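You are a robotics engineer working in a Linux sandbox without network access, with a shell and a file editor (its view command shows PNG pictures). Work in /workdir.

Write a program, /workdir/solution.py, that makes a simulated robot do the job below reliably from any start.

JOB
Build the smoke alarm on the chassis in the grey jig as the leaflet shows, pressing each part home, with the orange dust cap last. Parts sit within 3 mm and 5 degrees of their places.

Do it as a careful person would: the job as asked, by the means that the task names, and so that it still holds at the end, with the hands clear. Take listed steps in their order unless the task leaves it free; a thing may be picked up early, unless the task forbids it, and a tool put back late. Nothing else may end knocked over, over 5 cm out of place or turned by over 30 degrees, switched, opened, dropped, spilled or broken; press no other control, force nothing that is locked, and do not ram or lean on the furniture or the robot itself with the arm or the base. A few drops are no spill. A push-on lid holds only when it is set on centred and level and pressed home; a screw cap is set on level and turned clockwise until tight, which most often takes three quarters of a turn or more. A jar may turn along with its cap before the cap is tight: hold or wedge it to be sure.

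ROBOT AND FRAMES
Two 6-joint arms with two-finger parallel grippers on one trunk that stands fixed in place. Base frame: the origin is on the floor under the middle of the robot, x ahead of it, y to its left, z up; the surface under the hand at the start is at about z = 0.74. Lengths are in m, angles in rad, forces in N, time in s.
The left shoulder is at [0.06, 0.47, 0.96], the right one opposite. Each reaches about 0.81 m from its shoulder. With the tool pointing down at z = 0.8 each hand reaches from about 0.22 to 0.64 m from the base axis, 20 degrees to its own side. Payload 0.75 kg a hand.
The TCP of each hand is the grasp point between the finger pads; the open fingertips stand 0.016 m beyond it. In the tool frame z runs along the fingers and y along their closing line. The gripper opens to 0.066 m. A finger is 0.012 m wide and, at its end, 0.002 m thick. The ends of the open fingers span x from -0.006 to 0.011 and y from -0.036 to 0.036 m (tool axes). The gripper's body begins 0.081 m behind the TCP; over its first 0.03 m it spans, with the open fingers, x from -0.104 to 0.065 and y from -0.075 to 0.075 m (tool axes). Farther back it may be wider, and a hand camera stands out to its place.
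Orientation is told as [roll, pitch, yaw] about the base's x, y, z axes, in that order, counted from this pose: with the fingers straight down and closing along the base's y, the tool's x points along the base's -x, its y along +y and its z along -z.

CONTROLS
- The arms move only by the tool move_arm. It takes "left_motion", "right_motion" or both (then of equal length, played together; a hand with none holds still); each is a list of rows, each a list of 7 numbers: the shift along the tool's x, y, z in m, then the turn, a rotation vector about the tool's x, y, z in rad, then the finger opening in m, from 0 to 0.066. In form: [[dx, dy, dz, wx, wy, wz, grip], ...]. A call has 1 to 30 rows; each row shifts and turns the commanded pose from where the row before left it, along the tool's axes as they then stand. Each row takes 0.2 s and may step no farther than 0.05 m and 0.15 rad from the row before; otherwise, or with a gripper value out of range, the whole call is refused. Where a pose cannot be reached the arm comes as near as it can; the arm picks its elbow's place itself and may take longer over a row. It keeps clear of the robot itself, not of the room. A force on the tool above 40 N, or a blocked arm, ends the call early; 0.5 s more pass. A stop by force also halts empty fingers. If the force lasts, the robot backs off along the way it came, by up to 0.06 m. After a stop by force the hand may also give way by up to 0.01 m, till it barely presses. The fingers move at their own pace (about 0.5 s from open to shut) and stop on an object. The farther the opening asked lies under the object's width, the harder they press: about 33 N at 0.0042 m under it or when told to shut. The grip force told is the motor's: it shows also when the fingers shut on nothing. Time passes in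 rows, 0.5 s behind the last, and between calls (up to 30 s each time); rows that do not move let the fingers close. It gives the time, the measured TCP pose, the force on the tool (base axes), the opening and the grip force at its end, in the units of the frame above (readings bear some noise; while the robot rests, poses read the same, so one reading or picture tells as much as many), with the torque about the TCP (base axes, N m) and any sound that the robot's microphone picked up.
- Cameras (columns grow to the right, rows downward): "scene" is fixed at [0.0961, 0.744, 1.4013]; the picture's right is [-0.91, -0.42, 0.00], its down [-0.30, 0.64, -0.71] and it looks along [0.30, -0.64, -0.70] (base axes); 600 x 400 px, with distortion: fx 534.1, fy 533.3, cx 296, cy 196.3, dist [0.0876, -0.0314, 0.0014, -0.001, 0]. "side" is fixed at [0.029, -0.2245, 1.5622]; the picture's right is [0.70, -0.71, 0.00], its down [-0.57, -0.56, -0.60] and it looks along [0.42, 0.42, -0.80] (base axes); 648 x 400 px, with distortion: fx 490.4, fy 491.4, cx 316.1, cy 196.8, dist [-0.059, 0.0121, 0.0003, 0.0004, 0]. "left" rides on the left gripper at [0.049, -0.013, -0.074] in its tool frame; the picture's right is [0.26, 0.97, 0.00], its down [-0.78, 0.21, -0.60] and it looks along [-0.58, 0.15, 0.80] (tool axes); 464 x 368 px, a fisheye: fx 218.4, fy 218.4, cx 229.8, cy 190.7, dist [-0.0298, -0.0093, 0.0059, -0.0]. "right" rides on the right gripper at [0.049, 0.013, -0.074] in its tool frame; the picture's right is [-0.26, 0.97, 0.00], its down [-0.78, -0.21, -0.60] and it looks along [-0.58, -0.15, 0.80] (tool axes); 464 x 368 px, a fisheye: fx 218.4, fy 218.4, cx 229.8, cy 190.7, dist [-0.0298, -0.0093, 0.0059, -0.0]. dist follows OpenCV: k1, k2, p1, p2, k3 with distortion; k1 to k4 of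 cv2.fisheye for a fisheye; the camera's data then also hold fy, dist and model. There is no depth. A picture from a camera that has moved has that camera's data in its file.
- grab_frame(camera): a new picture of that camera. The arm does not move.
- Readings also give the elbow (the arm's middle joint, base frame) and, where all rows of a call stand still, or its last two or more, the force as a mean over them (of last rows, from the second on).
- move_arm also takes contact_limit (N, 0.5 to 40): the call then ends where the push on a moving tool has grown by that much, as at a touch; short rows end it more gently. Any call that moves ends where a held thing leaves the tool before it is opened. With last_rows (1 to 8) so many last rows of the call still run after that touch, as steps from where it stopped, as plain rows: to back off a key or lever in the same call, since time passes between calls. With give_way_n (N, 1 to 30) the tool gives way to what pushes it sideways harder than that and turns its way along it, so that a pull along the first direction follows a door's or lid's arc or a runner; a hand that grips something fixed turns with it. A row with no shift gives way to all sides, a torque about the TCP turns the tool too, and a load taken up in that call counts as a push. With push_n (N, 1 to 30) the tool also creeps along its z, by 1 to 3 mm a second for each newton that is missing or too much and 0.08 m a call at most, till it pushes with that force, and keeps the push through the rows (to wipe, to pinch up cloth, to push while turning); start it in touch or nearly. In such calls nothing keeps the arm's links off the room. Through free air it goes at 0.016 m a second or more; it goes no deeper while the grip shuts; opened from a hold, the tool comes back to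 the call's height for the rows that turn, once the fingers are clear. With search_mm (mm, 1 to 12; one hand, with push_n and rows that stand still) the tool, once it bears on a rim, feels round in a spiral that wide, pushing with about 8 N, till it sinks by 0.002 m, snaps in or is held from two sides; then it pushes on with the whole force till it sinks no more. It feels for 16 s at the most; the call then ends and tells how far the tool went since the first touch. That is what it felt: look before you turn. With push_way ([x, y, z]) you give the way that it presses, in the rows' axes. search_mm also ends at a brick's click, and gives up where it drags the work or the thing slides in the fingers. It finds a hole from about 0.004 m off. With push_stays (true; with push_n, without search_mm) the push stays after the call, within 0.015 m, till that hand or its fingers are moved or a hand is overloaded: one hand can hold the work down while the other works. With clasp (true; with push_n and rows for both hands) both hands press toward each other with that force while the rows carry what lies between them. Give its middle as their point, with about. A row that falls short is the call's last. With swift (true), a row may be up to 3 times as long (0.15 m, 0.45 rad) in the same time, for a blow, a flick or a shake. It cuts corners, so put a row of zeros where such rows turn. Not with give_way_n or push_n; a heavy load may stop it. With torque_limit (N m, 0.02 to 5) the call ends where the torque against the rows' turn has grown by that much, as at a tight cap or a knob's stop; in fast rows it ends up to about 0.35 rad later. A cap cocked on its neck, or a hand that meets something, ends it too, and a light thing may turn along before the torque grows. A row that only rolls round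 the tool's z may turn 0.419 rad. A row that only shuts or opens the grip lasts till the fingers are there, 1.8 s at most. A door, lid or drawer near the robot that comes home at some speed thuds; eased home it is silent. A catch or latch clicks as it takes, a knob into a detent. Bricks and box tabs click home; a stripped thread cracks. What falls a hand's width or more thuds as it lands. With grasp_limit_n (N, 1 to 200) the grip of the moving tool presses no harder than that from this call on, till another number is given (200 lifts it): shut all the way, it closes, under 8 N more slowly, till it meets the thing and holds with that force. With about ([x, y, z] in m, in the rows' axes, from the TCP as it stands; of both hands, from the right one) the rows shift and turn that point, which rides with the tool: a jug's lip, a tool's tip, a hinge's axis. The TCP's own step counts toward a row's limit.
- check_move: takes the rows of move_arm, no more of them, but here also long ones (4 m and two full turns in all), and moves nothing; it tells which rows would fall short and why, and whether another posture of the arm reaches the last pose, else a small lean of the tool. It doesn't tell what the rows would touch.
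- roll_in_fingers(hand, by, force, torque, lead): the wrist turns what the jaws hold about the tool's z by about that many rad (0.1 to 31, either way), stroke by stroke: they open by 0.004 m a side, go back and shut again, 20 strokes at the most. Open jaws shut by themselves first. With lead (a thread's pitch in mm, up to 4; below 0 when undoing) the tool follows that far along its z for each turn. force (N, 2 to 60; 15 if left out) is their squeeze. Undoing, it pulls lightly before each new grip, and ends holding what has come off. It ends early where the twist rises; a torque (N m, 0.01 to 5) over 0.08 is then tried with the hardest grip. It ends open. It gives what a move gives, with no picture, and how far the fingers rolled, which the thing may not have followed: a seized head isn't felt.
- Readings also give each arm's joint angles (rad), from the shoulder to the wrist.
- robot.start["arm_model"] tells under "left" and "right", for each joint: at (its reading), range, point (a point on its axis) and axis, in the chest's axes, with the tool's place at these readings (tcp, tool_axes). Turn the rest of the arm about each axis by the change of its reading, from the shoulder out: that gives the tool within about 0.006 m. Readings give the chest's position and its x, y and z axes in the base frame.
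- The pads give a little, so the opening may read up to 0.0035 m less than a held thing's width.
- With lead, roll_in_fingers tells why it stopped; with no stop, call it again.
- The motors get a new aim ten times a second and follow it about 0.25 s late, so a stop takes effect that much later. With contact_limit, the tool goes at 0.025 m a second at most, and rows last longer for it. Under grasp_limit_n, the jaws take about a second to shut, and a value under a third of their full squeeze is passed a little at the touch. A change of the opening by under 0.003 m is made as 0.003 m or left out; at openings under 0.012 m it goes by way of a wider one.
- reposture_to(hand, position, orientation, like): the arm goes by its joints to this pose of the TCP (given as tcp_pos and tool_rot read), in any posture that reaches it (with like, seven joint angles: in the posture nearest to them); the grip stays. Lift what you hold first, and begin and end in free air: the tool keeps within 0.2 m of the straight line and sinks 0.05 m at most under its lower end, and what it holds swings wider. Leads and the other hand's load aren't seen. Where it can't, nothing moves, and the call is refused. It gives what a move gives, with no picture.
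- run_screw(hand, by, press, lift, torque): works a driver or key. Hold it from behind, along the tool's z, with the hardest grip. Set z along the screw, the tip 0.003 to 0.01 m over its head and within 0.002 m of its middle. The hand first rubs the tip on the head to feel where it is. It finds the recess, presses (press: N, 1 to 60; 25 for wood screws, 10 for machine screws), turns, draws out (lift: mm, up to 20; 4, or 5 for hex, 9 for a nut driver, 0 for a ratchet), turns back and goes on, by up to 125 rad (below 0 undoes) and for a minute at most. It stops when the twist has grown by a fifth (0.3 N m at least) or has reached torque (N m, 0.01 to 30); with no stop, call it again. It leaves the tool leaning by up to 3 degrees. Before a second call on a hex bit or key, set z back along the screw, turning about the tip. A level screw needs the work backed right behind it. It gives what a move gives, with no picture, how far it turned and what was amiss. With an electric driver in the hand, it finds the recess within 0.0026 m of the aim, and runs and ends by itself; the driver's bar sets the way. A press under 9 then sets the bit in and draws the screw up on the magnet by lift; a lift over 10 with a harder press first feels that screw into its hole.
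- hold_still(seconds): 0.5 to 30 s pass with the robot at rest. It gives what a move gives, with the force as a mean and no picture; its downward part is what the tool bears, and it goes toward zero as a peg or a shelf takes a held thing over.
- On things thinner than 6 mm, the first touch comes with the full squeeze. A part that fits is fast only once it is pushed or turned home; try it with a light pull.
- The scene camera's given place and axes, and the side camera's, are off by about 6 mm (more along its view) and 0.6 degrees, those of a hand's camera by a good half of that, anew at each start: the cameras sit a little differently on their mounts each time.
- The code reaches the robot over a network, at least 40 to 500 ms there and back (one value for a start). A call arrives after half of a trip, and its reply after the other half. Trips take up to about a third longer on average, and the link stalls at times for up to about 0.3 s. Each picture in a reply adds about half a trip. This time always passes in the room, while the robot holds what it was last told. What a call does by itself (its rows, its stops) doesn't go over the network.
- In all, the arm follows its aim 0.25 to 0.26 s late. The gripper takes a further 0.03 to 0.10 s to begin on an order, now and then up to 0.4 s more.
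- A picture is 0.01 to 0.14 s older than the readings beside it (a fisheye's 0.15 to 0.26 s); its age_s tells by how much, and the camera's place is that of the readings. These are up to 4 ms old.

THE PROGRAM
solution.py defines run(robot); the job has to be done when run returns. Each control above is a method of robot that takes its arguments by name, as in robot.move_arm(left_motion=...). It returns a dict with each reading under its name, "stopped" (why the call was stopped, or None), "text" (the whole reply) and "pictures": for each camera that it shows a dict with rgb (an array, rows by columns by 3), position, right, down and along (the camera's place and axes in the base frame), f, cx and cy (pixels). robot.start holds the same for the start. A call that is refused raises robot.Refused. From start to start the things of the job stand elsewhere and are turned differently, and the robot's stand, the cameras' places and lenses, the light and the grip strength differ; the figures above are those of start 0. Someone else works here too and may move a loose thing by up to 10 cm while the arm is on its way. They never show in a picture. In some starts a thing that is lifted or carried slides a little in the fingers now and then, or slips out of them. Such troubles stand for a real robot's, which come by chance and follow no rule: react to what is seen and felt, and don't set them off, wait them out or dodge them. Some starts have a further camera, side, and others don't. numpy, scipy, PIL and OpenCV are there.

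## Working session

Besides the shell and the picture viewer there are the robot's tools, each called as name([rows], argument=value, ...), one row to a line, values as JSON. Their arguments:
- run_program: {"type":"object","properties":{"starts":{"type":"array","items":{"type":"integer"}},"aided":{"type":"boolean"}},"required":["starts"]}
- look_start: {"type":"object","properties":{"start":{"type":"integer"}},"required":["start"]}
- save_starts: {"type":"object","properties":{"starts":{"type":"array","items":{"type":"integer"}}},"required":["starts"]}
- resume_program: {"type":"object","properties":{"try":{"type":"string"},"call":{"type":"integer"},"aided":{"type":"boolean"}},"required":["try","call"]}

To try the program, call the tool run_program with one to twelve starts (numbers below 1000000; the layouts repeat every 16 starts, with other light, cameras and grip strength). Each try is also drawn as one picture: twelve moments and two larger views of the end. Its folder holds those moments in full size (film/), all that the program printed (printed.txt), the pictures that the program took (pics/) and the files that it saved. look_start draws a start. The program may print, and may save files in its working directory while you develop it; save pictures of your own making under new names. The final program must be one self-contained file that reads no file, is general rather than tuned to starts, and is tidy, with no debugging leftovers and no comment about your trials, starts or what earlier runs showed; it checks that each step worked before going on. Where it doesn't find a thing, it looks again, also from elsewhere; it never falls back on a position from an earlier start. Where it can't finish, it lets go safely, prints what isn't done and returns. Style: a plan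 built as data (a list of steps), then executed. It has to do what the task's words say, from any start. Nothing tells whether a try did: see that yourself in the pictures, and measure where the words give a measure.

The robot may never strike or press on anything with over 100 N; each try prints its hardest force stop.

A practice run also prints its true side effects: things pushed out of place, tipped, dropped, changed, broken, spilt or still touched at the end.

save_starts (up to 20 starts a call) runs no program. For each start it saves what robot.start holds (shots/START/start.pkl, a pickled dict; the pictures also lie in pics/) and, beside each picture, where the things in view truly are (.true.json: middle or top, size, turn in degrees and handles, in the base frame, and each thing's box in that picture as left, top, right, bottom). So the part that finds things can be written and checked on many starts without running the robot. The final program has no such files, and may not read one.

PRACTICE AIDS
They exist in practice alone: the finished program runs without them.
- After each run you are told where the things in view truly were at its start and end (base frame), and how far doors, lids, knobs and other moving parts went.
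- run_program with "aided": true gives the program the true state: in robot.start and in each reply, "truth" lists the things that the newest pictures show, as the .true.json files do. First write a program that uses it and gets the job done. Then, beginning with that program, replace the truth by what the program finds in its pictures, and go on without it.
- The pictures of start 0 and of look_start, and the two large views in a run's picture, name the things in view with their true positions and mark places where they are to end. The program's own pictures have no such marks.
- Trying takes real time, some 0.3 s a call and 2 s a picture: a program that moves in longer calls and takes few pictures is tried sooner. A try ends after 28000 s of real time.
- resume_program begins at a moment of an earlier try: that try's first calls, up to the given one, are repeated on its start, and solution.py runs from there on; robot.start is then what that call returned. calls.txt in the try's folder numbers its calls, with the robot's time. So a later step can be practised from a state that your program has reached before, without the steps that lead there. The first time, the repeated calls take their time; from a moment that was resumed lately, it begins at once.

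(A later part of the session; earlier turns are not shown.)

```bash
cd /workdir; cat src/b_vision.py
```

```text
from a_geometry import *  # dev

# ---------------------------------------------------------------- cameras and drawing


class Lens:
    """Projection of one camera."""

    def __init__(self, picture):
        self.fisheye = picture.get("model") == "fisheye"
        self.focal = np.array([picture["f"], picture.get("fy", picture["f"])])
        self.centre = np.array([picture["cx"], picture["cy"]])
        self.k = np.r_[picture.get("dist", []), np.zeros(5)]
        self.size = picture["rgb"].shape[1::-1]
        self.grids = {}
        self.clear = self.rays(1)[2] > (np.cos(1.07) if self.fisheye else 0)

    def distort(self, xy):
        k, x, y = self.k, xy[..., 0], xy[..., 1]
        r2 = np.minimum(x * x + y * y, 3 if self.fisheye else 1)
        if self.fisheye:
            return xy * (1 + r2 * (k[0] + r2 * (k[1] + r2 * (k[2] + r2 * k[3]))))[..., None]
        scale = 1 + r2 * (k[0] + r2 * (k[1] + r2 * k[4]))
        return np.stack([x * scale + 2 * k[2] * x * y + k[3] * (r2 + 2 * x * x),
                         y * scale + 2 * k[3] * x * y + k[2] * (r2 + 2 * y * y)], -1)

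    def project(self, X):
        r = norm(X[..., :2]) + 1e-12
        scale = np.arctan2(r, X[..., 2]) / r if self.fisheye else 1 / np.maximum(X[..., 2], 1e-3)
        return self.centre + self.focal * self.distort(X[..., :2] * scale[..., None])

    def unproject(self, pixels):
        xy = seen = (pixels - self.centre) / self.focal
        for _ in range(6):
            xy = xy + seen - self.distort(xy)
        r = norm(xy)[..., None] + 1e-12
        angle = r if self.fisheye else np.arctan(r)
        return np.concatenate([xy / r * np.sin(angle), np.cos(angle)], -1)

    def rays(self, fine):
        """Ray directions, fine by fine to a pixel."""
        if fine not in self.grids:
            grid = np.meshgrid(*[(np.arange(n * fine) + 0.5) / fine - 0.5 for n in self.size])
            self.grids[fine] = np.ascontiguousarray(self.unproject(np.stack(grid, -1)).transpose(2, 0, 1), np.float32)
        return self.grids[fine]

    def window(self, X, margin, within=None):
        """Pixel box round the points, or None if they are out of view."""
        x0, y0, x1, y1 = within or (0, 0, *self.size)
        pixels = self.project(X)
        low = np.floor(pixels.min(0) - margin).astype(int)
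        high = np.ceil(pixels.max(0) + margin + 1).astype(int)
        box = max(low[0], x0), max(low[1], y0), min(high[0], x1), min(high[1], y1)
        return box if box[2] > box[0] and box[3] > box[1] else None

    def flow(self, X, pivot):
        """Pixel motion of points for each part of a step about the pivot."""
        pixels = self.project(X)
        shift = np.stack([(self.project(X + 1e-5 * axis) - pixels) / 1e-5 for axis in np.eye(3)], -1)
        return np.concatenate([shift, np.cross((X - pivot)[:, None], shift)], -1)


class Convex:
    """A convex solid from its corners in mm."""

    def __init__(self, corners, colour):
        corners = np.array(corners, float) * MM
        planes = ConvexHull(corners).equations
        planes = planes[np.unique(planes.round(4) + 0.0, axis=0, return_index=True)[1]]
        self.normals, self.offsets = planes[:, :3].astype(np.float32), -planes[:, 3]
        self.colours = [colour] * len(planes)
        self.points = np.unique(((corners[:, None] + corners) / 2).reshape(-1, 3), axis=0)

    def hits(self, eye, rays):
        gap = (self.offsets - self.normals @ eye).astype(np.float32)
        front = np.flatnonzero(gap < 0)
        if len(front):
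            nearness = self.normals @ rays / gap[:, None]
            entry = nearness[front].min(0)
            hit = np.flatnonzero(entry > np.maximum(nearness[gap >= 0].max(0), 0))
            face = front[nearness[:, hit][front].argmin(0)]
            yield hit, 1 / entry[hit], face, self.normals[face].T


class Lathe:
    """A profile of (r, z) in mm turned about z, solid on its left, with one colour a segment."""

    def __init__(self, profile, colours, at=(0, 0, 0), R=np.eye(3), holes=(), arc=None):
        self.profile = np.array(profile, np.float32) * MM
        self.colours = colours if isinstance(colours, list) else [colours] * (len(profile) - 1)
        self.at, self.R, self.holes, self.arc = np.array(at) * MM, R, np.array(holes) * MM, arc
        angles = np.arange(16) * np.pi / 8 if arc is None else np.linspace(-arc, arc, 5)
        ring = [(r * np.cos(a), r * np.sin(a), z) for a in angles for r, z in self.profile]
        self.points = np.unique(np.array(ring) @ R.T + self.at, axis=0)

    def hits(self, eye, rays):
        ex, ey, ez = (self.R.T @ (eye - self.at)).astype(np.float32)
        dx, dy, dz = self.R.T.astype(np.float32) @ rays
        aa, bb, cc = dx * dx + dy * dy, ex * dx + ey * dy, ex * ex + ey * ey
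        for face, ((r0, z0), (r1, z1)) in enumerate(zip(self.profile, self.profile[1:])):
            if z0 == z1:
                if (ez - z0) * (r0 - r1) <= 0:
                    continue
                t = (z0 - ez) / dz
                level, low, high = cc + t * (2 * bb + t * aa), min(r0, r1) ** 2, max(r0, r1) ** 2
            else:
                slope = (r1 - r0) / (z1 - z0)
                e = r0 + slope * (ez - z0)
                a, b = aa - slope * slope * dz * dz, bb - slope * e * dz
                t = (-b - np.sign(z1 - z0) * np.sqrt(b * b - a * (cc - e * e))) / a
                level, low, high = ez + t * dz, min(z0, z1), max(z0, z1)
            hit = np.flatnonzero((t > 0) & (level >= low) & (level <= high))
            t = t[hit]
            x, y = ex + t * dx[hit], ey + t * dy[hit]
            keep = np.abs(np.arctan2(y, x)) < self.arc if self.arc else np.ones(len(hit), bool)
            for hx, hy, radius in self.holes:
                keep &= np.hypot(x - hx, y - hy) > radius
            hit, t, x, y = hit[keep], t[keep], x[keep], y[keep]
            length = np.hypot(r1 - r0, z1 - z0)
            out = (z1 - z0) / length / (np.hypot(x, y) + 1e-9)
            normals = np.stack([x * out, y * out, np.full(len(hit), (r0 - r1) / length)])
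            yield hit, t, np.full(len(hit), face), self.R @ normals


class Canvas:
    """Depth, face and shade of solids drawn into a window of a picture."""

    def __init__(self, view, window, fine, under=None):
        self.view, self.window, self.fine = view, window, fine
        shape = (window[3] - window[1]) * fine, (window[2] - window[0]) * fine
        self.depth = under.depth.copy() if under else np.full(shape, 9, np.float32)
        self.face = under.face.copy() if under else np.zeros(shape, np.int32)
        self.shade = under.shade.copy() if under else np.ones(shape, np.float32)
        self.colours = list(under.colours) if under else [(0, 0, 0)]

    def draw(self, bodies):
        """Bodies are pairs of solids and their pose in the camera's frame."""
        lens, fine, (x0, y0) = self.view.lens, self.fine, self.window[:2]
        index = np.arange(self.depth.size).reshape(self.depth.shape)
        depth, face, shade = self.depth.ravel(), self.face.ravel(), self.shade.ravel()
        for solids, T in bodies:
            back = inv(T)
            light = back[:3, :3] @ self.view.up
            for solid in solids:
                first = len(self.colours)
                self.colours += solid.colours
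                box = lens.window(apply(T, solid.points), 2, self.window)
                if box is None:
                    continue
                a, b, c, d = np.array(box) * fine
                rays = back[:3, :3].astype(np.float32) @ lens.rays(fine)[:, b:d, a:c].reshape(3, -1)
                cells = index[b - y0 * fine:d - y0 * fine, a - x0 * fine:c - x0 * fine].ravel()
                with np.errstate(divide="ignore", invalid="ignore"):
                    for hit, t, faces, normals in solid.hits(back[:3, 3], rays):
                        nearer = t < depth[cells[hit]]
                        at = cells[hit][nearer]
                        depth[at], face[at] = t[nearer], first + faces[nearer]
                        shade[at] = np.maximum(0.62 + 0.38 * light @ normals[:, nearer], 0.4)
        return self

    def crop(self, image):
        x0, y0, x1, y1 = self.window
        return image[y0:y1, x0:x1]

    def sample(self, layer):
        return layer[self.fine // 2::self.fine, self.fine // 2::self.fine]

    def soften(self, layer):
        """A finely drawn layer as the lens would show it."""
        if self.fine > 1:
            layer = cv2.resize(layer, None, fx=1 / self.fine, fy=1 / self.fine, interpolation=cv2.INTER_AREA)
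        return blur(layer, SHARPNESS)

    def image(self, colours):
        return self.soften(np.take(colours, self.face, axis=0) * self.shade[..., None])

    def cover(self, first=1):
        return self.soften((self.face >= first).astype(np.float32))


SHARPNESS = 0.7


def blur(image, sigma):
    return cv2.GaussianBlur(image, (0, 0), sigma)


def band(image, sigma):
    return blur(image, sigma) - blur(image, 2.5 * sigma + 2.5)


def disc(radius):
    return cv2.getStructuringElement(cv2.MORPH_ELLIPSE, (2 * int(radius) + 1,) * 2)


def points_of(bodies):
    return np.vstack([apply(T, solid.points) for solids, T in bodies for solid in solids])


def placed(T, bodies):
    return [(solids, T @ local) for solids, local in bodies]


# ---------------------------------------------------------------- matching models to pictures

COARSE = (2.5, 5, 0.002)
MEDIUM = (1.2, 3, 0.02)
FINE = (0.5, 2, 0.2)


@dataclass
class Fit:
    """A model's pose in a camera's frame, what the picture tells of it, and how well it matches."""
    pose: np.ndarray
    information: np.ndarray = field(default_factory=lambda: np.zeros((6, 6)))
    edges: float = 0.0
    colour: float = 0.0
    pull: np.ndarray = None

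    @property
    def score(self):
        return max(self.edges, 0) * max(self.colour, 0)


class Matcher:
    """Fits one model to a picture, with other models in front of it and behind it."""

    def __init__(self, view, bodies, middle, pose, others, margin, axis):
        self.view, self.bodies, self.middle, self.axis = view, bodies, middle, axis
        self.points = points_of(bodies)
        window = view.lens.window(apply(pose, self.points), margin)
        self.visible = window is not None and min(window[2] - window[0], window[3] - window[1]) > 12
        if self.visible:
            fine = 1 if (window[2] - window[0]) * (window[3] - window[1]) > 22000 else 2
            self.behind = Canvas(view, window, fine).draw(others)
            self.first = len(self.behind.colours)
            self.real = self.behind.crop(view.rgb).astype(np.float32)
            self.valid = self.behind.crop(view.lens.clear)
            self.inside = cv2.erode(self.valid.astype(np.uint8), np.ones((7, 7)), borderValue=0) > 0

    def drawn(self, pose):
        return Canvas(self.view, self.behind.window, self.behind.fine, self.behind).draw(placed(pose, self.bodies))

    def backdrop(self, cover, reach):
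        """The picture with everything that is modelled painted over from its surroundings."""
        free = (cv2.dilate(cover, disc(reach - 1)) < 0.03) & self.valid
        weight = free.astype(np.float32)
        kept = self.real * weight[..., None]
        mean = kept.sum((0, 1)) / weight.sum() if free.any() else self.real.mean((0, 1))
        sigma = 1 + 0.6 * reach
        filled = (blur(kept, sigma) + 1e-4 * mean) / (blur(weight, sigma) + 1e-4)[..., None]
        return np.where(free[..., None], self.real, filled)

    def paint(self, canvas, reach, freedom):
        """What the picture should show, with each face's colour adapted to the light."""
        cover = canvas.cover()
        self.ground = self.backdrop(cover, reach)
        ground = self.ground * (1 - cover)[..., None]
        rest = (self.real - ground) * self.valid[..., None]
        colours = np.array(canvas.colours, np.float32)
        image = canvas.image(colours) * self.valid[..., None]
        gain = (rest * image).sum((0, 1)) / ((image * image).sum((0, 1)) + 1e-3)
        gain = np.clip(np.clip(gain, 0.85 * gain.mean(), 1.15 * gain.mean()), 0.5, 1.7)
        self.nominal = colours = colours * gain
        image *= gain
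        faces, shade = canvas.sample(canvas.face).ravel(), (canvas.sample(canvas.shade) * self.valid).ravel()
        area = np.bincount(faces, shade * shade, len(colours))[:, None]
        for _ in range(2):
            missing = blur(rest - image, SHARPNESS).reshape(-1, 3)
            pull = np.stack([np.bincount(faces, channel * shade, len(colours)) for channel in missing.T], 1)
            change = (pull + (self.nominal - colours) / freedom) / (area + 1 / freedom)
            colours = np.clip(colours + change, 0, 400).astype(np.float32)
            colours[0] = 0
            image = canvas.image(colours) * self.valid[..., None]
        self.adapted = colours
        return np.where(self.valid[..., None], ground + image, self.real)

    def slide(self, pose, reach):
        """Shifts the model across the picture to where it matches best."""
        lens = self.view.lens
        window = lens.window(apply(pose, self.points), 6)
        if window is None:
            return pose, 0.0
        canvas = Canvas(self.view, window, 1).draw(placed(pose, self.bodies))
        shown = (canvas.face > 0) & canvas.crop(lens.clear)
        if shown.sum() < 10:
            return pose, 0.0
        x0, y0, x1, y1 = self.behind.window
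        hidden = self.behind.sample(self.behind.depth) < np.median(canvas.depth[shown]) - 0.01
        usable = cv2.erode((self.valid & ~hidden).astype(np.uint8), np.ones((5, 5)))
        if not usable.any():
            return pose, 0.0
        ground = np.median(self.real[usable > 0], 0)
        picture = np.zeros((lens.size[1] + 2 * reach, lens.size[0] + 2 * reach, 3), np.float32)
        picture[y0 + reach:y1 + reach, x0 + reach:x1 + reach] = (
            band(np.where(usable[..., None] > 0, self.real, ground), 1.0) * usable[..., None])
        picture = picture[window[1]:window[3] + 2 * reach, window[0]:window[2] + 2 * reach]
        near = cv2.dilate(shown.astype(np.float32), np.ones((7, 7)))
        model = canvas.image(np.array(canvas.colours, np.float32)) + ground * (1 - canvas.cover())[..., None]
        model = band(model, 1.0) * near[..., None]
        power = (model * model).sum() + 1e-3
        energy = np.maximum(cv2.matchTemplate((picture * picture).sum(-1), near, cv2.TM_CCORR), 0)
        match = cv2.matchTemplate(picture, model, cv2.TM_CCORR) / np.sqrt(power * (energy + 0.1 * power))
        best = np.array(np.unravel_index(match.argmax(), match.shape)[::-1]) - reach
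        pixel = np.argwhere(shown).mean(0)[::-1] + window[:2]
        before, after = lens.unproject(np.array([pixel, pixel + best]))
        return shifted(pose, (after - before) * np.median(canvas.depth[shown])), float(match.max())

    def align(self, pose, expected, covariance, levels):
        """Moves the model until its edges lie on those of the picture."""
        lens, fit = self.view.lens, Fit(pose)
        corner, prior, pivot = self.behind.window[:2], np.linalg.inv(covariance), apply(expected, self.middle)
        levels, repeats = list(levels), 6
        while levels:
            sigma, reach, freedom = levels[0]
            start = pose
            canvas = self.drawn(start)
            model, real = band(self.paint(canvas, reach, freedom), sigma), band(self.real, sigma)
            gx, gy = cv2.Scharr(model, -1, 1, 0, scale=1 / 32), cv2.Scharr(model, -1, 0, 1, scale=1 / 32)
            strength = (gx * gx + gy * gy).sum(-1)
            depth, kernel = canvas.sample(canvas.depth), disc(2 + 1.3 * sigma)
            mine = canvas.sample(canvas.face) >= self.first
            own = cv2.erode(np.where(mine, depth, 9).astype(np.float32), kernel)
            other = cv2.erode(np.where(mine, 9, depth).astype(np.float32), kernel)
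            v, u = np.nonzero((own < other) & self.inside & (strength > (1 + sigma) ** -2))
            if len(u) < 12:
                return Fit(pose)
            stride = max(1, len(u) // 3000)
            v, u = v[::stride], u[::stride]
            distance = np.where(mine & (depth < own + 0.004), depth, own)[v, u]
            X = (lens.rays(1)[:, v + corner[1], u + corner[0]] * distance).T.astype(float)
            flow = lens.flow(X, pivot)
            if self.axis is not None:
                axis = start[:3, :3] @ self.axis
                flow[..., 3:] -= (flow[..., 3:] @ axis)[..., None] * axis
            J = gx[v, u][:, :, None] * flow[:, None, 0] + gy[v, u][:, :, None] * flow[:, None, 1]
            wanted = model[v, u]
            for _ in range(6):
                pixels = (lens.project(apply(pose @ inv(start), X)) - corner).astype(np.float32)
                seen = cv2.remap(real, pixels[:, :1], pixels[:, 1:], cv2.INTER_LINEAR, None, cv2.BORDER_REPLICATE)[:, 0]
                error = ((seen - wanted) ** 2).sum(1)
                noise = np.median(error) + 1
                weight = stride / (1 + error / (4 * noise + 0.5 * strength[v, u])) / (13 * noise * (1 + sigma) ** 2)
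                weighted = (J * weight[:, None, None]).reshape(-1, 6).T
                information = weighted @ J.reshape(-1, 6)
                pull = weighted @ (wanted - seen).ravel() - prior @ step_to(pose, expected, pivot)
                step = np.linalg.solve(information + prior, pull)
                pose = moved(pose, step, pivot)
                if np.abs(flow[::10] @ step).max() < 0.03:
                    break
            fit = Fit(pose, information, likeness(seen, wanted))
            if repeats and np.percentile(norm(pixels - np.c_[u, v]), 90) > 0.2 + 0.6 * sigma:
                repeats -= 1
            else:
                levels.pop(0)
        fit.colour = self.colour_match(canvas)
        return fit

    def colour_match(self, canvas):
        """How well the model's own colours explain what differs from a picture without it."""
        mine = (canvas.cover(self.first) > 0.5) & self.valid
        if not mine.any():
            return 0.0
        without = self.behind.image(self.adapted) + self.ground * (1 - self.behind.cover())[..., None]
        model = canvas.image(self.nominal) + self.ground * (1 - canvas.cover())[..., None]
        seen, wanted = (self.real - without)[mine], (model - without)[mine]
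        return likeness(seen, wanted) * min(1.0, 1.5 * np.linalg.norm(seen) / (np.linalg.norm(wanted) + 1e-6))


def likeness(a, b):
    return float((a * b).sum() / np.sqrt((a * a).sum() * (b * b).sum() + 1e-6))
```

```bash
cd /workdir; cat src/c_models.py src/d_world.py
```

```text
from b_vision import *  # dev

# ---------------------------------------------------------------- the things of the job, in mm

WHITE, GREY, DARK, BLACK = (175, 172, 182), (66, 68, 72), (48, 50, 54), (30, 31, 35)
RED, ORANGE, YELLOW, BRASS = (145, 28, 28), (200, 85, 25), (175, 140, 30), (165, 125, 30)
GREEN, BLUE, STEEL = (32, 82, 52), (35, 70, 155), (170, 170, 170)


def prism(outline, z0, z1, colour):
    return Convex([(x, y, z) for x, y in outline for z in (z0, z1)], colour)


def block(x, y, width, depth, z0, z1, colour):
    return prism([(x + i * width / 2, y + j * depth / 2) for i in (-1, 1) for j in (-1, 1)], z0, z1, colour)


def rod(x, y, radius, z0, z1, colour):
    return Lathe([(0, z0), (radius, z0), (radius, z1), (0, z1)], colour, (x, y, 0))


def tube(x, y, inner, outer, z0, z1, colour):
    return Lathe([(inner, z0), (outer, z0), (outer, z1), (inner, z1), (inner, z0)], colour, (x, y, 0))


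def chassis_solids():
    return [
        block(0, 0, 124.9, 114.9, 0, 7.8, GREY), block(0, 0, 164, 24.3, 0, 4, GREY),
        rod(-72.2, 0, 4.3, 4, 6.5, STEEL), rod(72.2, 0, 4.3, 4, 6.5, STEEL),
        Lathe([(50.5, 14.3), (50.5, 17.4), (47, 17.4), (47, 23.8), (44.1, 23.8), (44.1, 17.9), (0, 17.9)], WHITE),
        *[block(x, 0, 4.1, 40, 17, 20.6, WHITE) for x in (-32, 0, 28)],
        *[block(x, 29.75, 5.4, 2.7, 17, 23.7, WHITE) for x in (-21, 15)],
        Lathe([(3.1, 17), (3.1, 24.2), (0.8, 26.9), (0, 26.9)], WHITE, (34.5, 22.4, 0)),
        tube(-19.55, -33.85, 3.4, 5, 17, 29.2, [DARK, DARK, GREY, (22, 22, 24)]),
        tube(19.55, -33.85, 3.4, 5, 17, 29.2, [RED, RED, (165, 40, 38), (65, 10, 10)]),
        *[rod(x, -33.85, 3.4, 17.9, 18.4, BLACK) for x in (-19.55, 19.55)],
        block(0, -48.85, 3.7, 3.7, 14.3, 17.6, RED)]


def board_solids():
    outline = [(-39.5, -17.2), (-39.5, 17), (-31.4, 27.3), (22.1, 27.3), (39.8, 10.1), (39.8, -17.2),
               (31.8, -27.3), (-31.5, -27.3)]
    chips = [(-13.7, 23.3, 5.6, 2.7), (8.1, 23.7, 7.7, 2.5), (-11.7, -23.5, 8.4, 4), (4.1, -23.8, 3.5, 2.8),
             (14, -22.9, 4.6, 4.8)]
    solids = [prism(outline, 0, 1.6, GREEN), tube(0, 0, 17.5, 19.3, 1, 3.2, BLACK),
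              tube(30.3, 0, 8.4, 9.5, 1, 5.4, BLACK), block(-30.2, 0, 12, 36.4, 1, 2.7, DARK),
              block(-30.2, 18.9, 10.4, 0.9, 1, 14.5, RED), block(-30.2, -18.9, 10.4, 0.9, 1, 14.5, STEEL)]
    solids += [block(-30.2 + x, y, 2.2, 3.5, 1, 7.8, BLACK) for x in (-9.8, 9.8) for y in (-10.9, 10.9)]
    solids += [block(*chip, 1, 3.8, DARK) for chip in chips]
    for y, colour in ((-6.74, YELLOW), (6.74, BLUE)):
        for side in (-1, 1):
            solids += [block(side * 6.95, y, 1.6, 11.5, 1, 5.5, colour),
                       block(0, y + side * 5, 12.3, 1.6, 1, 5.5, colour)]
    return solids


def optic_solids(colour):
    return [block(0, 0, 12, 8, 0, 16, colour), Lathe([(2.1, 0), (0, 0)], BLACK, (0, -4.1, 11), rx(np.pi / 2))]


def cover_solids():
    holes = [(-19.7, -33.8, 5.4), (19.5, -33.8, 4)]
    return [
        Lathe([(50.5, 0), (50.5, 24.6), (48.7, 27.7), (23.8, 29.7), (23.8, 47.4), (21.7, 49), (0, 49)], WHITE,
              holes=holes),
        block(0, 0, 33.9, 18.8, 48, 49.1, (130, 45, 48)), block(0, -50.1, 3.8, 1.2, 0.7, 19.8, RED),
        *[block(0, y, 22.8, 4.5, 48, 49.15, (165, 100, 105)) for y in (-3.4, 3.4)],
        *[Lathe([(r, 28), (r, 26.5), (r, 15), (0, 15)], [WHITE, BLACK, BLACK], (x, y, 0)) for x, y, r in holes],
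        *[Lathe([(r + 0.6, 29.8), (r - 0.6, 29.8)], BLACK, arc=14 * DEG) for r in (32.9, 36.3, 39.8)]]


def cup_solids(radius, inner, height, colours):
    """A round part that is open at the bottom."""
    return [Lathe([(0, height - 2), (inner, height - 2), (inner, 0), (radius, 0), (radius, height), (0, height)],
                  colours)]


def finger_solids(gap):
    """Both fingers in the hand's frame, whose origin lies between the very tips."""
    pieces = [[(-5, 0, 2), (5, 0, 2), (16.4, -54.1, 18.8), (7.2, -59.4, 20.4), (0, -14.9, 6.6)],
              [(-5, 0, 2), (0, 0, 2), (0.5, -14.9, 6.6), (-24.7, -72.9, 24.7), (-29.7, -70.8, 24)],
              [(16.4, -54.1, 18.8), (24.4, -63.7, 19.8), (24.7, -71, 18.5), (19.9, -76.5, 18.5), (18, -67, 18.5),
               (7.2, -59.4, 18.8)],
              [(-23.7, -72.9, 18.5), (16.8, -72.9, 18.5), (-23.7, -96, 18.5), (16.8, -96, 18.5)]]
    inner = gap / MM / 2 + 0.2
    return [Convex([(x, side * (inner - 0.096 * z + out), z) for x, z, thick in piece for out in (0, thick)],
                   (30, 29, 29)) for piece in pieces for side in (-1, 1)]


STANDING, ON_HEAD, ON_BACK, ON_FACE, ON_LEFT, ON_RIGHT = (
    np.array(down, float) for down in ((0, 0, -1), (0, 0, 1), (0, 1, 0), (0, -1, 0), (-1, 0, 0), (1, 0, 0)))
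ROUND_RESTS = STANDING, ON_BACK, ON_HEAD
BOX_RESTS = ON_BACK, STANDING, ON_FACE, ON_LEFT, ON_RIGHT, ON_HEAD


@dataclass(eq=False)
class Kind:
    """A sort of part: how it looks and rests, and where the fingers take it."""
    name: str
    solids: list
    rests: tuple
    round: bool = False
    width: float = 0
    pinch: tuple = (0, 0, 0)
    closings: tuple = tuple(range(0, 360, 15))
    squeeze: float = 200

    def __post_init__(self):
        self.points = points_of([(self.solids, frame())])
        self.middle = (self.points.min(0) + self.points.max(0)) / 2
        self.radius = norm(self.points - self.middle).max()

    def resting(self, down, yaw, place, support=TABLE):
        """The pose with that side down on a level support."""
        R = rz(yaw) @ swing(down, -UP)
        height = ((self.points - self.middle) @ down).max()
        return frame(R, np.r_[place[:2], support + height] - R @ self.middle)


CHASSIS = Kind("chassis", chassis_solids(), (STANDING,))
BOARD = Kind("circuit board", board_solids(), (STANDING,), False, 38.7, (-30.2, 0, 8), (0, 180))
SENSOR = Kind("yellow sensor", optic_solids(YELLOW), BOX_RESTS, False, 12, (0, -0.8, 10), (90, 270))
EMITTER = Kind("blue emitter", optic_solids(BLUE), BOX_RESTS, False, 12, (0, -0.8, 10), (90, 270))
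CELL = Kind("cell", [Lathe([(0, -16.6), (8, -16.6), (8, 8.3), (8, 15.9), (2.3, 15.9), (2.3, 17), (0, 17)],
                           [(190, 190, 192)] * 2 + [RED] * 2 + [STEEL] * 2)],
            (ON_BACK, STANDING), True, 16, (0, 0, 0))
HORN = Kind("horn", [Lathe([(0, 0), (8, 0), (8, 14), (2, 14), (0, 14)], [BRASS] * 3 + [BLACK])],
            ROUND_RESTS, True, 16, (0, 0, 8.5))
CHAMBER = Kind("smoke chamber", cup_solids(17, 15.5, 25.7, [(15, 15, 16)] * 2 + [BLACK, (20, 20, 22), (40, 41, 46)]),
               ROUND_RESTS, True, 34, (0, 0, 16))
SCREEN = Kind("insect screen", [tube(0, 0, 17.5, 19, 0, 19, [(150,) * 3, (100, 95, 88), (150,) * 3, (85, 80, 72)])],
              (STANDING, ON_BACK), True, 38, (0, 0, 11))
PIPE = Kind("light pipe", [rod(0, 0, 2.9, 0, 31, (165, 30, 28))], (STANDING, ON_BACK), True, 6, (0, 0, 20))
PLUNGER = Kind("test plunger", [Lathe([(0, 0), (3, 0), (3, 12.4), (4.5, 12.4), (4.5, 32), (0, 32)], GREY)],
               ROUND_RESTS, True, 9, (0, 0, 22))
COVER = Kind("cover", cover_solids(), (STANDING,), False, 47.6, (0, 0, 39))
CAP = Kind("dust cap", cup_solids(27, 24.5, 20.8, ORANGE), ROUND_RESTS, True, 54, (0, 0, 11))
from c_models import *  # dev

# ---------------------------------------------------------------- what is known, and how well


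class Belief:
    """One Kalman filter over the errors of the arms and the poses of the things."""

    def __init__(self):
        self.covariance = np.zeros((0, 0))
        self.members = []

    def join(self, member, covariance):
        n, m = len(self.covariance), len(covariance)
        self.covariance = np.pad(self.covariance, (0, m))
        member.slot = slice(n, n + m)
        self.members.append(member)
        self.reset(member, covariance)

    def reset(self, member, covariance):
        self.covariance[member.slot], self.covariance[:, member.slot] = 0, 0
        self.covariance[member.slot, member.slot] = covariance

    def widen(self, member, covariance):
        self.covariance[member.slot, member.slot] += covariance

    def rows(self, *blocks):
        """A measurement's Jacobian from pairs of a member and its block."""
        J = np.zeros((6, len(self.covariance)))
        for member, part in blocks:
            J[:, member.slot] += part
        return J

    def doubt(self, J):
        return J @ self.covariance @ J.T

    def surprise(self, J, information, pull):
        """The squared distance, in deviations, of a measurement from what was expected."""
        residual = np.linalg.lstsq(information, pull, rcond=1e-9)[0]
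        return residual @ np.linalg.solve(np.eye(6) + information @ self.doubt(J), pull)

    def update(self, J, information, pull):
        """Takes in a measurement given as its information and that times its residual."""
        gain = self.covariance @ J.T @ np.linalg.inv(np.eye(6) + information @ self.doubt(J))
        change = gain @ pull
        self.covariance = self.covariance - gain @ information @ J @ self.covariance
        self.covariance = (self.covariance + self.covariance.T) / 2
        for member in self.members:
            member.correct(change[member.slot])


class Thing:
    """A rigid thing. Its pose is in the base frame, or in the camera's frame of the hand that holds it."""

    def __init__(self, belief, kind, name=None):
        self.belief, self.kind, self.name = belief, kind, name or kind.name
        self.bodies = [(kind.solids, frame())]
        self.pose = self.holder = None
        self.fitted = False
        belief.join(self, spread(0.1, 30))

    @property
    def middle(self):
        return apply(self.pose, self.kind.middle)

    def put(self, pose, covariance, holder=None):
        self.pose, self.holder = pose, holder
        self.belief.reset(self, covariance)

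    def correct(self, change):
        if self.pose is not None:
            self.pose = moved(self.pose, change, self.middle)

    def world_pose(self):
        return self.holder.camera() @ self.pose if self.holder else self.pose

    def nearest_rest(self):
        """The nearest way of resting: the side that is down, and the rotation that lays it level."""
        R = self.pose[:3, :3]
        if self.kind.round:
            below = R.T @ -UP
            R = R @ rz(np.arctan2(-below[0], below[1]))
        down = min(self.kind.rests, key=lambda side: (R @ side)[2])
        return down, swing(R @ down, -UP)

    def rest_on(self, supports, limit=14):
        """Takes the thing as lying level on one of the supports, if what was seen allows it."""
        down, level = self.nearest_rest()
        height = ((self.kind.points - self.kind.middle) @ down).max()
        J, information = self.belief.rows((self, np.eye(6))), np.diag([0, 0, 0.3 * MM, 0.4 * DEG, 0.4 * DEG, 0])
        information[information > 0] **= -2
        pulls = [information @ np.r_[0, 0, z + height - self.middle[2], logm(level)] for z in supports]
        pull = min(pulls, key=lambda pull: self.belief.surprise(J, information, pull))
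        trace("rest", self.name, [self.belief.surprise(J, information, p) for p in pulls], (self.middle[2] - height - TABLE) / MM, logm(level) / DEG)  # dev
        if self.belief.surprise(J, information, pull) > limit:
            return False
        self.belief.update(J, information, pull)
        return True


class View:
    """A picture with its lens and, from a hand's camera, that hand."""
    lenses = {}

    def __init__(self, picture, hand=None):
        key = picture["f"], picture["cx"], picture["cy"], picture["rgb"].shape
        if key not in View.lenses:
            View.lenses[key] = Lens(picture)
        self.lens, self.rgb, self.hand = View.lenses[key], picture["rgb"], hand
        axes = np.array([picture["right"], picture["down"], picture["along"]]).T
        self.stated = frame(Rotation.from_matrix(axes).as_matrix(), picture["position"])
        if hand:
            self.joints, self.gap = inverse(hand.side, self.stated @ inv(hand.mount))[0], hand.gap

    @property
    def camera(self):
        return self.hand.camera(self.joints) if self.hand else self.stated

    @property
    def up(self):
        return self.camera[2, :3]

    def sees(self, thing):
        return thing.pose is not None and thing.holder in (None, self.hand)

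    def pose_of(self, thing):
        return thing.pose if thing.holder else inv(self.camera) @ thing.pose

    def rows(self, thing):
        """How the thing's pose in this picture depends on what is not known exactly."""
        if thing.holder:
            return thing.belief.rows((thing, np.eye(6)))
        into_camera = np.kron(np.eye(2), self.camera[:3, :3].T)
        arm = jacobian(lambda errors: self.hand.camera(self.joints, errors), self.hand.errors, thing.middle)
        return thing.belief.rows((thing, into_camera), (self.hand, -into_camera @ arm))

    def matcher(self, thing, pose, others, margin):
        bodies = [body for other in others if other is not thing and self.sees(other)
                  for body in placed(self.pose_of(other), other.bodies)]
        if thing is not self.hand.fingers:
            bodies += placed(self.hand.fingers.pose, self.hand.fingers.bodies)
        return Matcher(self, thing.bodies, thing.kind.middle, pose, bodies, margin, UP if thing.kind.round else None)

    def match(self, thing, others=()):
        """Fits the thing near where it is expected."""
        expected = self.pose_of(thing)
        doubt = thing.belief.doubt(self.rows(thing))
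        pixels = self.lens.focal[0] / norm(apply(expected, thing.kind.middle)) * np.sqrt(
            np.trace(doubt[:3, :3]) / 2 + np.trace(doubt[3:, 3:]) * thing.kind.radius ** 2 / 4)
        reach = int(min(3 * pixels + 2, 70))
        matcher = self.matcher(thing, expected, others, 12 + reach)
        if not matcher.visible:
            return Fit(expected)
        start = matcher.slide(expected, reach)[0] if pixels > 5 and not thing.holder else expected
        levels = [COARSE] * int(pixels > 3) + [MEDIUM, FINE]
        covariance = 4 * doubt + spread(0.5 * MM, 0.5)
        fit = matcher.align(start, expected, covariance, levels)
        fit.pull = (fit.information + np.linalg.inv(covariance)) @ step_to(
            fit.pose, expected, apply(expected, thing.kind.middle))
        trace_fit(self, thing, matcher, fit, expected, pixels)  # dev
        return fit

    def accept(self, thing, fit):
        """Takes a fit in, trusting it no more than the thing's size in the picture warrants."""
        sight = apply(fit.pose, thing.kind.middle)
        distance = norm(sight)
        size = self.lens.focal[0] * thing.kind.radius / distance
        floor = spread(0.0012 * distance, (0.45 / size + 0.002) / DEG)
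        floor[:3, :3] += np.outer(sight, sight) * (0.25 / size + 0.003) ** 2
        soften = np.linalg.inv(np.eye(6) + fit.information @ floor)
        thing.belief.update(self.rows(thing), soften @ fit.information, soften @ fit.pull)

    def observe(self, thing, others=(), least=0.45):
        """Refines the thing's pose from this picture; tells whether it was there."""
        fit = self.match(thing, others)
        if fit.score >= least:
            self.accept(thing, fit)
        return fit.score >= least

    def recognise(self, thing, place, others, reach, least=0.55):
        """Looks for the thing about a place, in any way that it can rest."""
        kind, to_camera = thing.kind, inv(self.camera)
        poses = [to_camera @ kind.resting(down, yaw, place) for down in kind.rests
                 for yaw in ([0] if kind.round and down[2] else np.arange(0, 2 * np.pi, yaw_step(kind)))]
        pixels = int(min(reach * self.lens.focal[0] / norm(apply(poses[0], kind.middle)), 90))
        matcher = self.matcher(thing, poses[0], others, 25 + pixels)
        if not matcher.visible:
            return False
        tries = sorted((matcher.slide(pose, pixels) for pose in poses), key=lambda found: -found[1])
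        fits = []
        for pose, _ in tries[:4]:
            matcher = self.matcher(thing, pose, others, 16)
            if matcher.visible:
                fits.append(matcher.align(pose, pose, spread(6 * MM, 15), [COARSE, MEDIUM, FINE]))
        best = max(fits, key=lambda fit: fit.score, default=Fit(None))
        trace("recognise", thing.name, [t[1] for t in tries[:5]], [(f.edges, f.colour) for f in fits])  # dev
        if best.score < least:
            return False
        thing.put(self.camera @ best.pose, spread(40 * MM, 12))
        best.pull = np.zeros(6)
        self.accept(thing, best)
        return True


def yaw_step(kind):
    return (15 if kind.radius > 0.04 else 30) * DEG
```

```bash
cd /workdir; cat src/f_planner.py src/h_job.py
```

```text
from e_hand import *  # dev

# ---------------------------------------------------------------- room for the hands, and grasps

AREA = np.array([[0.1, -0.7], [1.0, 0.7]])


def finger_cloud(opening):
    """Points on the outside of the fingers, in the hand's frame."""
    sections = [(0, -5, 5, 2), (-7, -7.5, 6.5, 4.2), (-15, -10.2, 8.2, 6.6), (-25, -13.7, 10.3, 9.8),
                (-38, -18.2, 13, 13.8), (-54, -24, 16.4, 18.8), (-70, -29.7, 24.7, 24)]
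    return np.array([(x, side * (opening / MM / 2 - 0.096 * z + out), z) for z, x0, x1, thick in sections
                     for x in (x0, (x0 + x1) / 2, x1) for out in (0, thick) for side in (-1, 1)]) * MM


BODY_CLOUD = np.array(
    [(x, y, z) for z in (-97, -127) for x in (-106, -65, -22, 20, 62) for y in (-75, -37, 0, 37, 75)]
    + [(x, y, -82) for x in (35, 60) for y in (-25, 25)]
    + [(x, y, z) for z in (-170, -215, -250) for x in (-40, 40) for y in (-40, 40)]) * MM


class Relief:
    """The height of what stands on the table, millimetre by millimetre."""

    def __init__(self, ground, things):
        self.fine = ground.copy()
        for thing in things:
            solids = [apply(T, solid.points) for solids, T in placed(thing.pose, thing.bodies) for solid in solids]
            for points in solids:
                cells = np.round((points[:, 1::-1] - AREA[0, ::-1]) / MM).astype(np.int32)
                x, y, width, height = cv2.boundingRect(cells)
                patch = self.fine[max(y, 0):y + height, max(x, 0):x + width]
                mask = np.zeros(patch.shape, np.float32)
                if mask.size:
                    cv2.fillConvexPoly(mask, cv2.convexHull(cells) - (max(x, 0), max(y, 0)), points[:, 2].max())
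                    np.maximum(patch, mask, out=patch)
        self.grown = {}

    def height(self, points, margin):
        """The greatest height within the margin, in mm, of each point."""
        if margin not in self.grown:
            kernel = disc(margin) if margin < 8 else np.ones((2 * margin + 1,) * 2, np.uint8)
            self.grown[margin] = cv2.dilate(self.fine, kernel)
        cells = np.clip(((points[..., :2] - AREA[0]) / MM + 0.5).astype(int), 0, np.array(self.fine.shape) - 1)
        return self.grown[margin][cells[..., 0], cells[..., 1]]

    def clearance(self, poses, cloud, margin):
        """How far the cloud stays above everything, for each pose."""
        points = cloud @ np.swapaxes(poses[..., :3, :3], -1, -2) + poses[..., None, :3, 3]
        return (points[..., 2] - self.height(points, margin)).min(-1)


def bare_table():
    return np.full(np.round((AREA[1] - AREA[0]) / MM).astype(int), TABLE, np.float32)


def opening_for(kind):
    return min(kind.width + 16, OPEN / MM) * MM


def lean_of(poses):
    return np.arccos(np.clip(-poses[..., 2, 2], -1, 1))


class Grasps:
    """The ways to take a sort of part, as hand poses in its frame: by closing direction, then by the rest."""
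    DEPTHS = (2.5 * MM, 0.0)

    def __init__(self, kind):
        self.kind = kind
        leans = np.arange(-180, 180, 7.5) if len(kind.rests) > 1 else np.arange(-45, 46, 7.5)
        closing, lean, depth = np.meshgrid(np.array(kind.closings) * DEG, leans * DEG, self.DEPTHS, indexing="ij")
        R = rz(closing) @ ry(lean) @ DOWN
        shape = (len(kind.closings), -1) if kind.round else (1, -1)
        self.poses = frame(R, np.array(kind.pinch) * MM + depth[..., None] * R[..., 2]).reshape(*shape, 4, 4)
        self.shallow = np.where(depth > 0, 0, 0.5).reshape(shape)

    def costs(self, hand, poses, relief, opening):
        """What it costs to have the hand at each pose; infinite where it cannot be."""
        cost = np.full(poses.shape[:-2], np.inf)
        steep = lean_of(poses) < 58 * DEG
        cost[steep] = hand.strain(poses[steep])
        able = np.isfinite(cost)
        poses, fingers = poses[able], finger_cloud(opening)
        room = np.where(relief.clearance(poses, BODY_CLOUD, 22) < 4 * MM, np.inf, 0)
        for margin, least, penalty in ((1, 0.4 * MM, 60), (3, 0.4 * MM, 2), (6, 0.4 * MM, 0.7), (1, 2 * MM, 0.5)):
            room += penalty * (relief.clearance(poses, fingers, margin) < least)
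        room[(fingers @ poses[:, 2, :3].T + poses[:, 2, 3]).min(0) < TABLE + 0.4 * MM] = np.inf
        sight = np.arccos(-poses[:, 2, :3] @ [-0.5, 0, 0.866])
        cost[able] += room + (lean_of(poses) / (30 * DEG)) ** 2 + (np.maximum(sight - 45 * DEG, 0) / (30 * DEG)) ** 2
        return cost

    def table(self, hands, part_poses, relief):
        """Costs by part pose, hand, closing direction and grasp."""
        poses = np.array(part_poses)[:, None, None] @ self.poses
        return np.stack([self.costs(hand, poses, relief, opening_for(self.kind)) + self.shallow for hand in hands], 1)


@dataclass
class Transfer:
    """One pick: which hand takes the part how, and where it goes if that is not yet its seat."""
    hand: Hand
    grasp: np.ndarray
    stop: np.ndarray = None


REGRASP = 7.0


def plan_transfer(hands, thing, seat, stops, relief, shunned):
    """The first transfer of the cheapest chain that brings the thing to its seat by way of the stops."""
    grasps = Grasps(thing.kind)
    start, goal = grasps.table(hands, [thing.pose, seat], relief)
    for hand, grasp in shunned:
        alike = np.einsum("...ij,ij", grasps.poses[..., :3, :3], grasp[:3, :3]) > 1 + 2 * np.cos(25 * DEG)
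        start[hands.index(hand), alike] += 4
    onward, via = 2 * goal.min(1), np.full(goal.min(1).shape, -1)
    if not (start.min(1) + onward).min() < REGRASP and len(stops):
        between = grasps.table(hands, stops, relief).min(2)
        for _ in range(3):
            through = between + (between + onward).min((1, 2))[:, None, None] + REGRASP
            via = np.where(through.min(0) < onward, through.argmin(0), via)
            onward = np.minimum(through.min(0), onward)
    total = start + onward[:, None]
    if not np.isfinite(total.min()):
        return None
    hand, closing, grasp = np.unravel_index(total.argmin(), total.shape)
    trace("plan", thing.name, hands[hand].side, "cost", total.min(), start[hand, closing, grasp], "via", via[hand, grasp], "lean", lean_of(thing.pose @ grasps.poses[closing, grasp]) / DEG)  # dev
    return Transfer(hands[hand], grasps.poses[closing, grasp], stops[via[hand, grasp]] if via[hand, grasp] >= 0 else None)
from f_planner import *  # dev

# ---------------------------------------------------------------- the job


@dataclass
class Step:
    """One part to fit: its seat in the frame of what carries it, and how far it goes in."""
    kind: Kind
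    carrier: Kind
    seat: np.ndarray
    travel: float
    push: float = 15


def at(x, y, z, R=np.eye(3)):
    return frame(R, np.array([x, y, z]) * MM)


PLAN = [
    Step(BOARD, CHASSIS, at(0, 0, 20.6), 9 * MM),
    Step(SENSOR, BOARD, at(0, -6.74, 1.6), 4 * MM),
    Step(EMITTER, BOARD, at(0, 6.74, 1.6), 4 * MM),
    Step(CELL, BOARD, at(-30.2, 0, 10.7, rx(-np.pi / 2)), 10 * MM),
    Step(HORN, BOARD, at(30.3, 0, 1.6), 4 * MM),
    Step(CHAMBER, BOARD, at(0, 0, 1.6), 4 * MM),
    Step(SCREEN, CHAMBER, at(0, 0, 1.6), 24.5 * MM),
    Step(PIPE, CHASSIS, at(19.55, -33.85, 17.9), 11.5 * MM),
    Step(PLUNGER, CHASSIS, at(-19.55, -33.85, 17.9), 11.5 * MM),
    Step(COVER, CHASSIS, at(0, 0, 17.4), 7 * MM),
    Step(CAP, COVER, at(0, 0, 30), 19 * MM),
]


class Job:
    def __init__(self, robot):
        self.robot, self.belief = robot, Belief()
        self.hands = [Hand(robot, self.belief, side) for side in SIDE]
        self.base = Thing(self.belief, CHASSIS)
        self.parts = {step.kind: Thing(self.belief, step.kind) for step in PLAN}
        self.places = {CHASSIS: frame()}
        self.ground = bare_table()
        self.parked = set()

    # What stands where

    def loose(self):
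        return [part for part in self.parts.values() if part.pose is not None and not part.fitted]

    def near(self, point, distance=0.12):
        """The things that may show beside the point in a picture."""
        return [thing for thing in [self.base] + self.loose() if thing.pose is not None
                and (thing.holder or norm(thing.middle - point) < distance + thing.kind.radius)]

    def relief(self, without=None):
        things = [thing for thing in [self.base] + self.loose()
                  if thing is not without and thing.pose is not None and not thing.holder]
        return Relief(self.ground, things)

    def seat(self, step):
        return self.base.pose @ self.places[step.carrier] @ step.seat

    # Moving about

    def clear_along(self, hand, path, relief, margin):
        poses = np.array([hand.pose(q) for q in path])
        cloud = finger_cloud(hand.gap)
        if hand.held:
            cloud = np.vstack([cloud, apply(inv(hand.fingers.pose) @ hand.held.pose, hand.held.kind.points)])
        return min(relief.clearance(poses, cloud, margin).min(), relief.clearance(poses, BODY_CLOUD, 30).min())

    def travel(self, hand, goal, still=1):
        """Goes up as far as the way needs, across, and down to the goal."""
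        for other in self.hands:
            if other is not hand:
                self.park(other)
        self.parked.discard(hand)
        relief, start = self.relief(), hand.pose()
        for height in np.arange(min(start[2, 3], goal[2, 3]), TABLE + 0.22, 0.01):
            first, second = (raised(T, max(height - T[2, 3], 0)) for T in (start, goal))
            begin = hand.solve(first)[0]
            if self.clear_along(hand, [begin] + hand.line(begin, second, 0.012), relief, 15) > 0.016:
                break
        way = [first] * int(first[2, 3] > start[2, 3] + MM) + [second] * int(second[2, 3] > goal[2, 3] + MM)
        return hand.go(*way, goal, still=still)

    def park(self, hand):
        if hand not in self.parked:
            self.parked.add(hand)
            start = hand.pose()
            rest = frame(rz(SIDE[hand.side] * 0.3) @ DOWN, (0.33, -SIDE[hand.side] * 0.40, 0.96))
            hand.go(raised(start, max(TABLE + 0.11 - start[2, 3], 0.002)), rest, still=0)

    def viewpoint(self, hands, point, distance, unlike=()):
        """The best hand and pose to see the point from, along none of the given lines of sight."""
        spin, lean = np.meshgrid(np.arange(0, 360, 15) * DEG, np.arange(-45, 46, 7.5) * DEG)
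        R = (rz(spin) @ ry(lean) @ DOWN).reshape(-1, 3, 3)
        poses = frame(R, point - R @ [0.004 + 0.25 * distance, 0, distance])
        relief, options = self.relief(), []
        room = np.minimum(relief.clearance(poses, finger_cloud(OPEN), 15), relief.clearance(poses, BODY_CLOUD, 30))
        for hand in hands:
            sight = point - (poses @ inv(hand.fingers.pose))[:, :3, 3]
            sight /= norm(sight)[:, None]
            cost = hand.strain(poses) + (np.arccos(-sight[:, 2]) / (35 * DEG)) ** 2 + 0.5 * (lean.ravel() / 0.5) ** 2
            cost += 0.4 * norm(hand.solve(poses)[0] - hand.joints) + (hand in self.parked) + 50 * (room < 0.014)
            for line in unlike:
                cost += 6 * np.maximum(1 - np.arccos(np.clip(sight @ line, -1, 1)) / (40 * DEG), 0)
            options.append((cost.min(), hand, poses[cost.argmin()]))
        cost, hand, pose = min(options, key=lambda option: option[0])
        if cost > 40 and distance < 0.3:
            return self.viewpoint(hands, point, distance + 0.025, unlike)
        return hand, pose

    def look_at(self, point, distance, hands=None, unlike=()):
        hand, pose = self.viewpoint(hands or self.hands, point, distance, unlike)
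        if not hand.held:
            hand.grip = OPEN
        self.travel(hand, pose, still=2)
        return hand.look()

    # Getting to know the arms

    def measure_fingers(self, hand):
        for opening in (0.02, 0.04, OPEN):
            hand.set_grip(opening)
            hand.look().observe(hand.fingers, least=0.3)

    def calibrate(self, hand, place):
        """Views of the chassis from several sides tell how far the arm is from its readings."""
        lines = []
        for distance in (0.16, 0.11, 0.08, 0.11):
            point = place if self.base.pose is None else self.base.middle
            view = self.look_at(point, distance, [hand], lines)
            if self.base.pose is None:
                view.recognise(self.base, point, [], 0.06, 0.3)
                self.base.rest_on([TABLE], np.inf)
            view.observe(self.base)
            lines.append((point - view.camera[:3, 3]) / norm(point - view.camera[:3, 3]))

    # Finding a part

    def examine(self, part, place):
        """Finds the part's pose about a place, from two sides."""
        distance = 0.035 + 0.8 * part.kind.radius
        part.pose = None
        view = self.look_at(place, distance + 0.015)
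        if not view.recognise(part, place, self.near(place), 0.025):
            return False
        line = (part.middle - view.camera[:3, 3]) / norm(part.middle - view.camera[:3, 3])
        view = self.look_at(part.middle, distance, [view.hand], [line])
        if not view.observe(part, self.near(part.middle)):
            return False
        part.rest_on([TABLE, TABLE + 6 * MM])
        return True

    # Taking and setting down

    def close_in(self, hand, aim, heights, watch):
        """Comes down on a pose by stages, looking and correcting at each."""
        for height in heights:
            hand.go(raised(aim(), height), stride=0.008, still=2)
            if not watch(hand.look()):
                return False
        return True

    def pick(self, part, transfer):
        hand, kind = transfer.hand, part.kind
        hand.grip = opening_for(kind)
        top = apply(part.pose, kind.points)[:, 2].max() - (part.pose @ transfer.grasp)[2, 3]
        self.travel(hand, raised(part.pose @ transfer.grasp, top + 0.025), still=2)
        if not hand.look().observe(part, self.near(part.middle)):
            return False
        if not self.close_in(hand, lambda: part.pose @ transfer.grasp, [top + 0.006],
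                             lambda view: view.observe(part, self.near(part.middle))):
            return False
        self.arrive(hand, part.pose @ transfer.grasp, 1.2 * MM)
        hand.look().observe(part, self.near(part.middle))
        self.arrive(hand, part.pose @ transfer.grasp, 1.2 * MM)
        hand.set_grip(0, grasp_limit_n=kind.squeeze)
        trace("gripped", hand.gap / MM, "hand in part", (inv(part.pose) @ hand.pose())[:3, 3] / MM)  # dev
        if abs(hand.gap - kind.width * MM) > 4.5 * MM:
            hand.set_grip(opening_for(kind))
            return False
        in_hand = inv(hand.pose()) @ part.pose
        in_hand = shifted(in_hand, [0, -apply(in_hand, np.array(kind.pinch) * MM)[1], 0])
        axes = np.kron(np.eye(2), hand.fingers.pose[:3, :3])
        part.put(hand.fingers.pose @ in_hand, axes @ spread([MM, 0.4 * MM, MM], [2, 3, 2]) @ axes.T, hand)
        hand.held = part
        hand.look().observe(part, self.near(hand.pose()[:3, 3]))
        hand.go(raised(hand.pose(), 0.03), stride=0.01)
        return self.check_hold(hand, hand.look())

    def arrive(self, hand, goal, tolerance, tries=3):
        for _ in range(tries):
            if norm(hand.pose()[:3, 3] - goal[:3, 3]) < tolerance:
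                break
            hand.go(goal, stride=0.006)

    def check_hold(self, hand, view):
        part = hand.held
        axes = np.kron(np.eye(2), hand.fingers.pose[:3, :3])
        self.belief.widen(part, axes @ spread([0.4 * MM, 0.1 * MM, 0.4 * MM], [0.5, 1.5, 0.5]) @ axes.T)
        seen = view.observe(part, self.near(hand.pose()[:3, 3]), 0.3)
        trace("in hand", apply(inv(hand.fingers.pose) @ part.pose, np.array(part.kind.pinch) * MM) / MM, (inv(hand.fingers.pose) @ part.pose)[:3, 2])  # dev
        return seen

    def hand_for(self, hand, target):
        """Where the hand has to be for what it holds to be at the target."""
        return target @ inv(hand.held.pose) @ hand.fingers.pose

    def best_spin(self, hand, target):
        """Of the poses that are all one to a round part, the easiest for the hand."""
        kind = hand.held.kind
        if not kind.round:
            return frame()
        spins = frame(rz(np.arange(0, 360, 7.5) * DEG))
        cost = Grasps(kind).costs(hand, self.hand_for(hand, target @ spins), self.relief(), opening_for(kind) - 0.008)
        return spins[cost.argmin()]

    def release(self, hand):
        part, hand.held = hand.held, None
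        part.put(part.world_pose(), spread(1.5 * MM, 3))
        hand.set_grip(hand.gap + 0.009)
        hand.go(raised(hand.pose(), 0.04), stride=0.01, still=2)

    def put_down(self, hand, stop):
        stop = stop @ self.best_spin(hand, stop)
        self.travel(hand, raised(self.hand_for(hand, stop), 0.02), still=2)
        self.check_hold(hand, hand.look())
        hand.go(raised(self.hand_for(hand, stop), 0.006), stride=0.008)
        hand.go(self.hand_for(hand, stop), stride=0.003)
        self.release(hand)

    def stops(self, part, seat):
        """Poses on free patches of the table where the part could be taken anew."""
        kind, relief = part.kind, self.relief(part)
        grid = np.stack(np.meshgrid(np.arange(0.29, 0.56, 0.015), np.arange(-0.33, 0.34, 0.015)), -1).reshape(-1, 2)
        free = grid[relief.height(grid, int(kind.radius / MM) + 22) < TABLE + MM]
        if not len(free):
            return []
        spots = [free[norm(free - (0.33, 0)).argmin()], free[norm(free - part.middle[:2]).argmin()]]
        while len(spots) < 12:
            spots.append(free[norm(free[:, None] - spots).min(1).argmax()])
        rests = {tuple(part.nearest_rest()[0]), tuple(kind.rests[0]), tuple(STANDING)}
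        return [kind.resting(np.array(down), yaw, spot) for spot in spots for down in rests
                for yaw in ([0] if kind.round and down[2] else np.arange(0, 360, 20) * DEG)]
```

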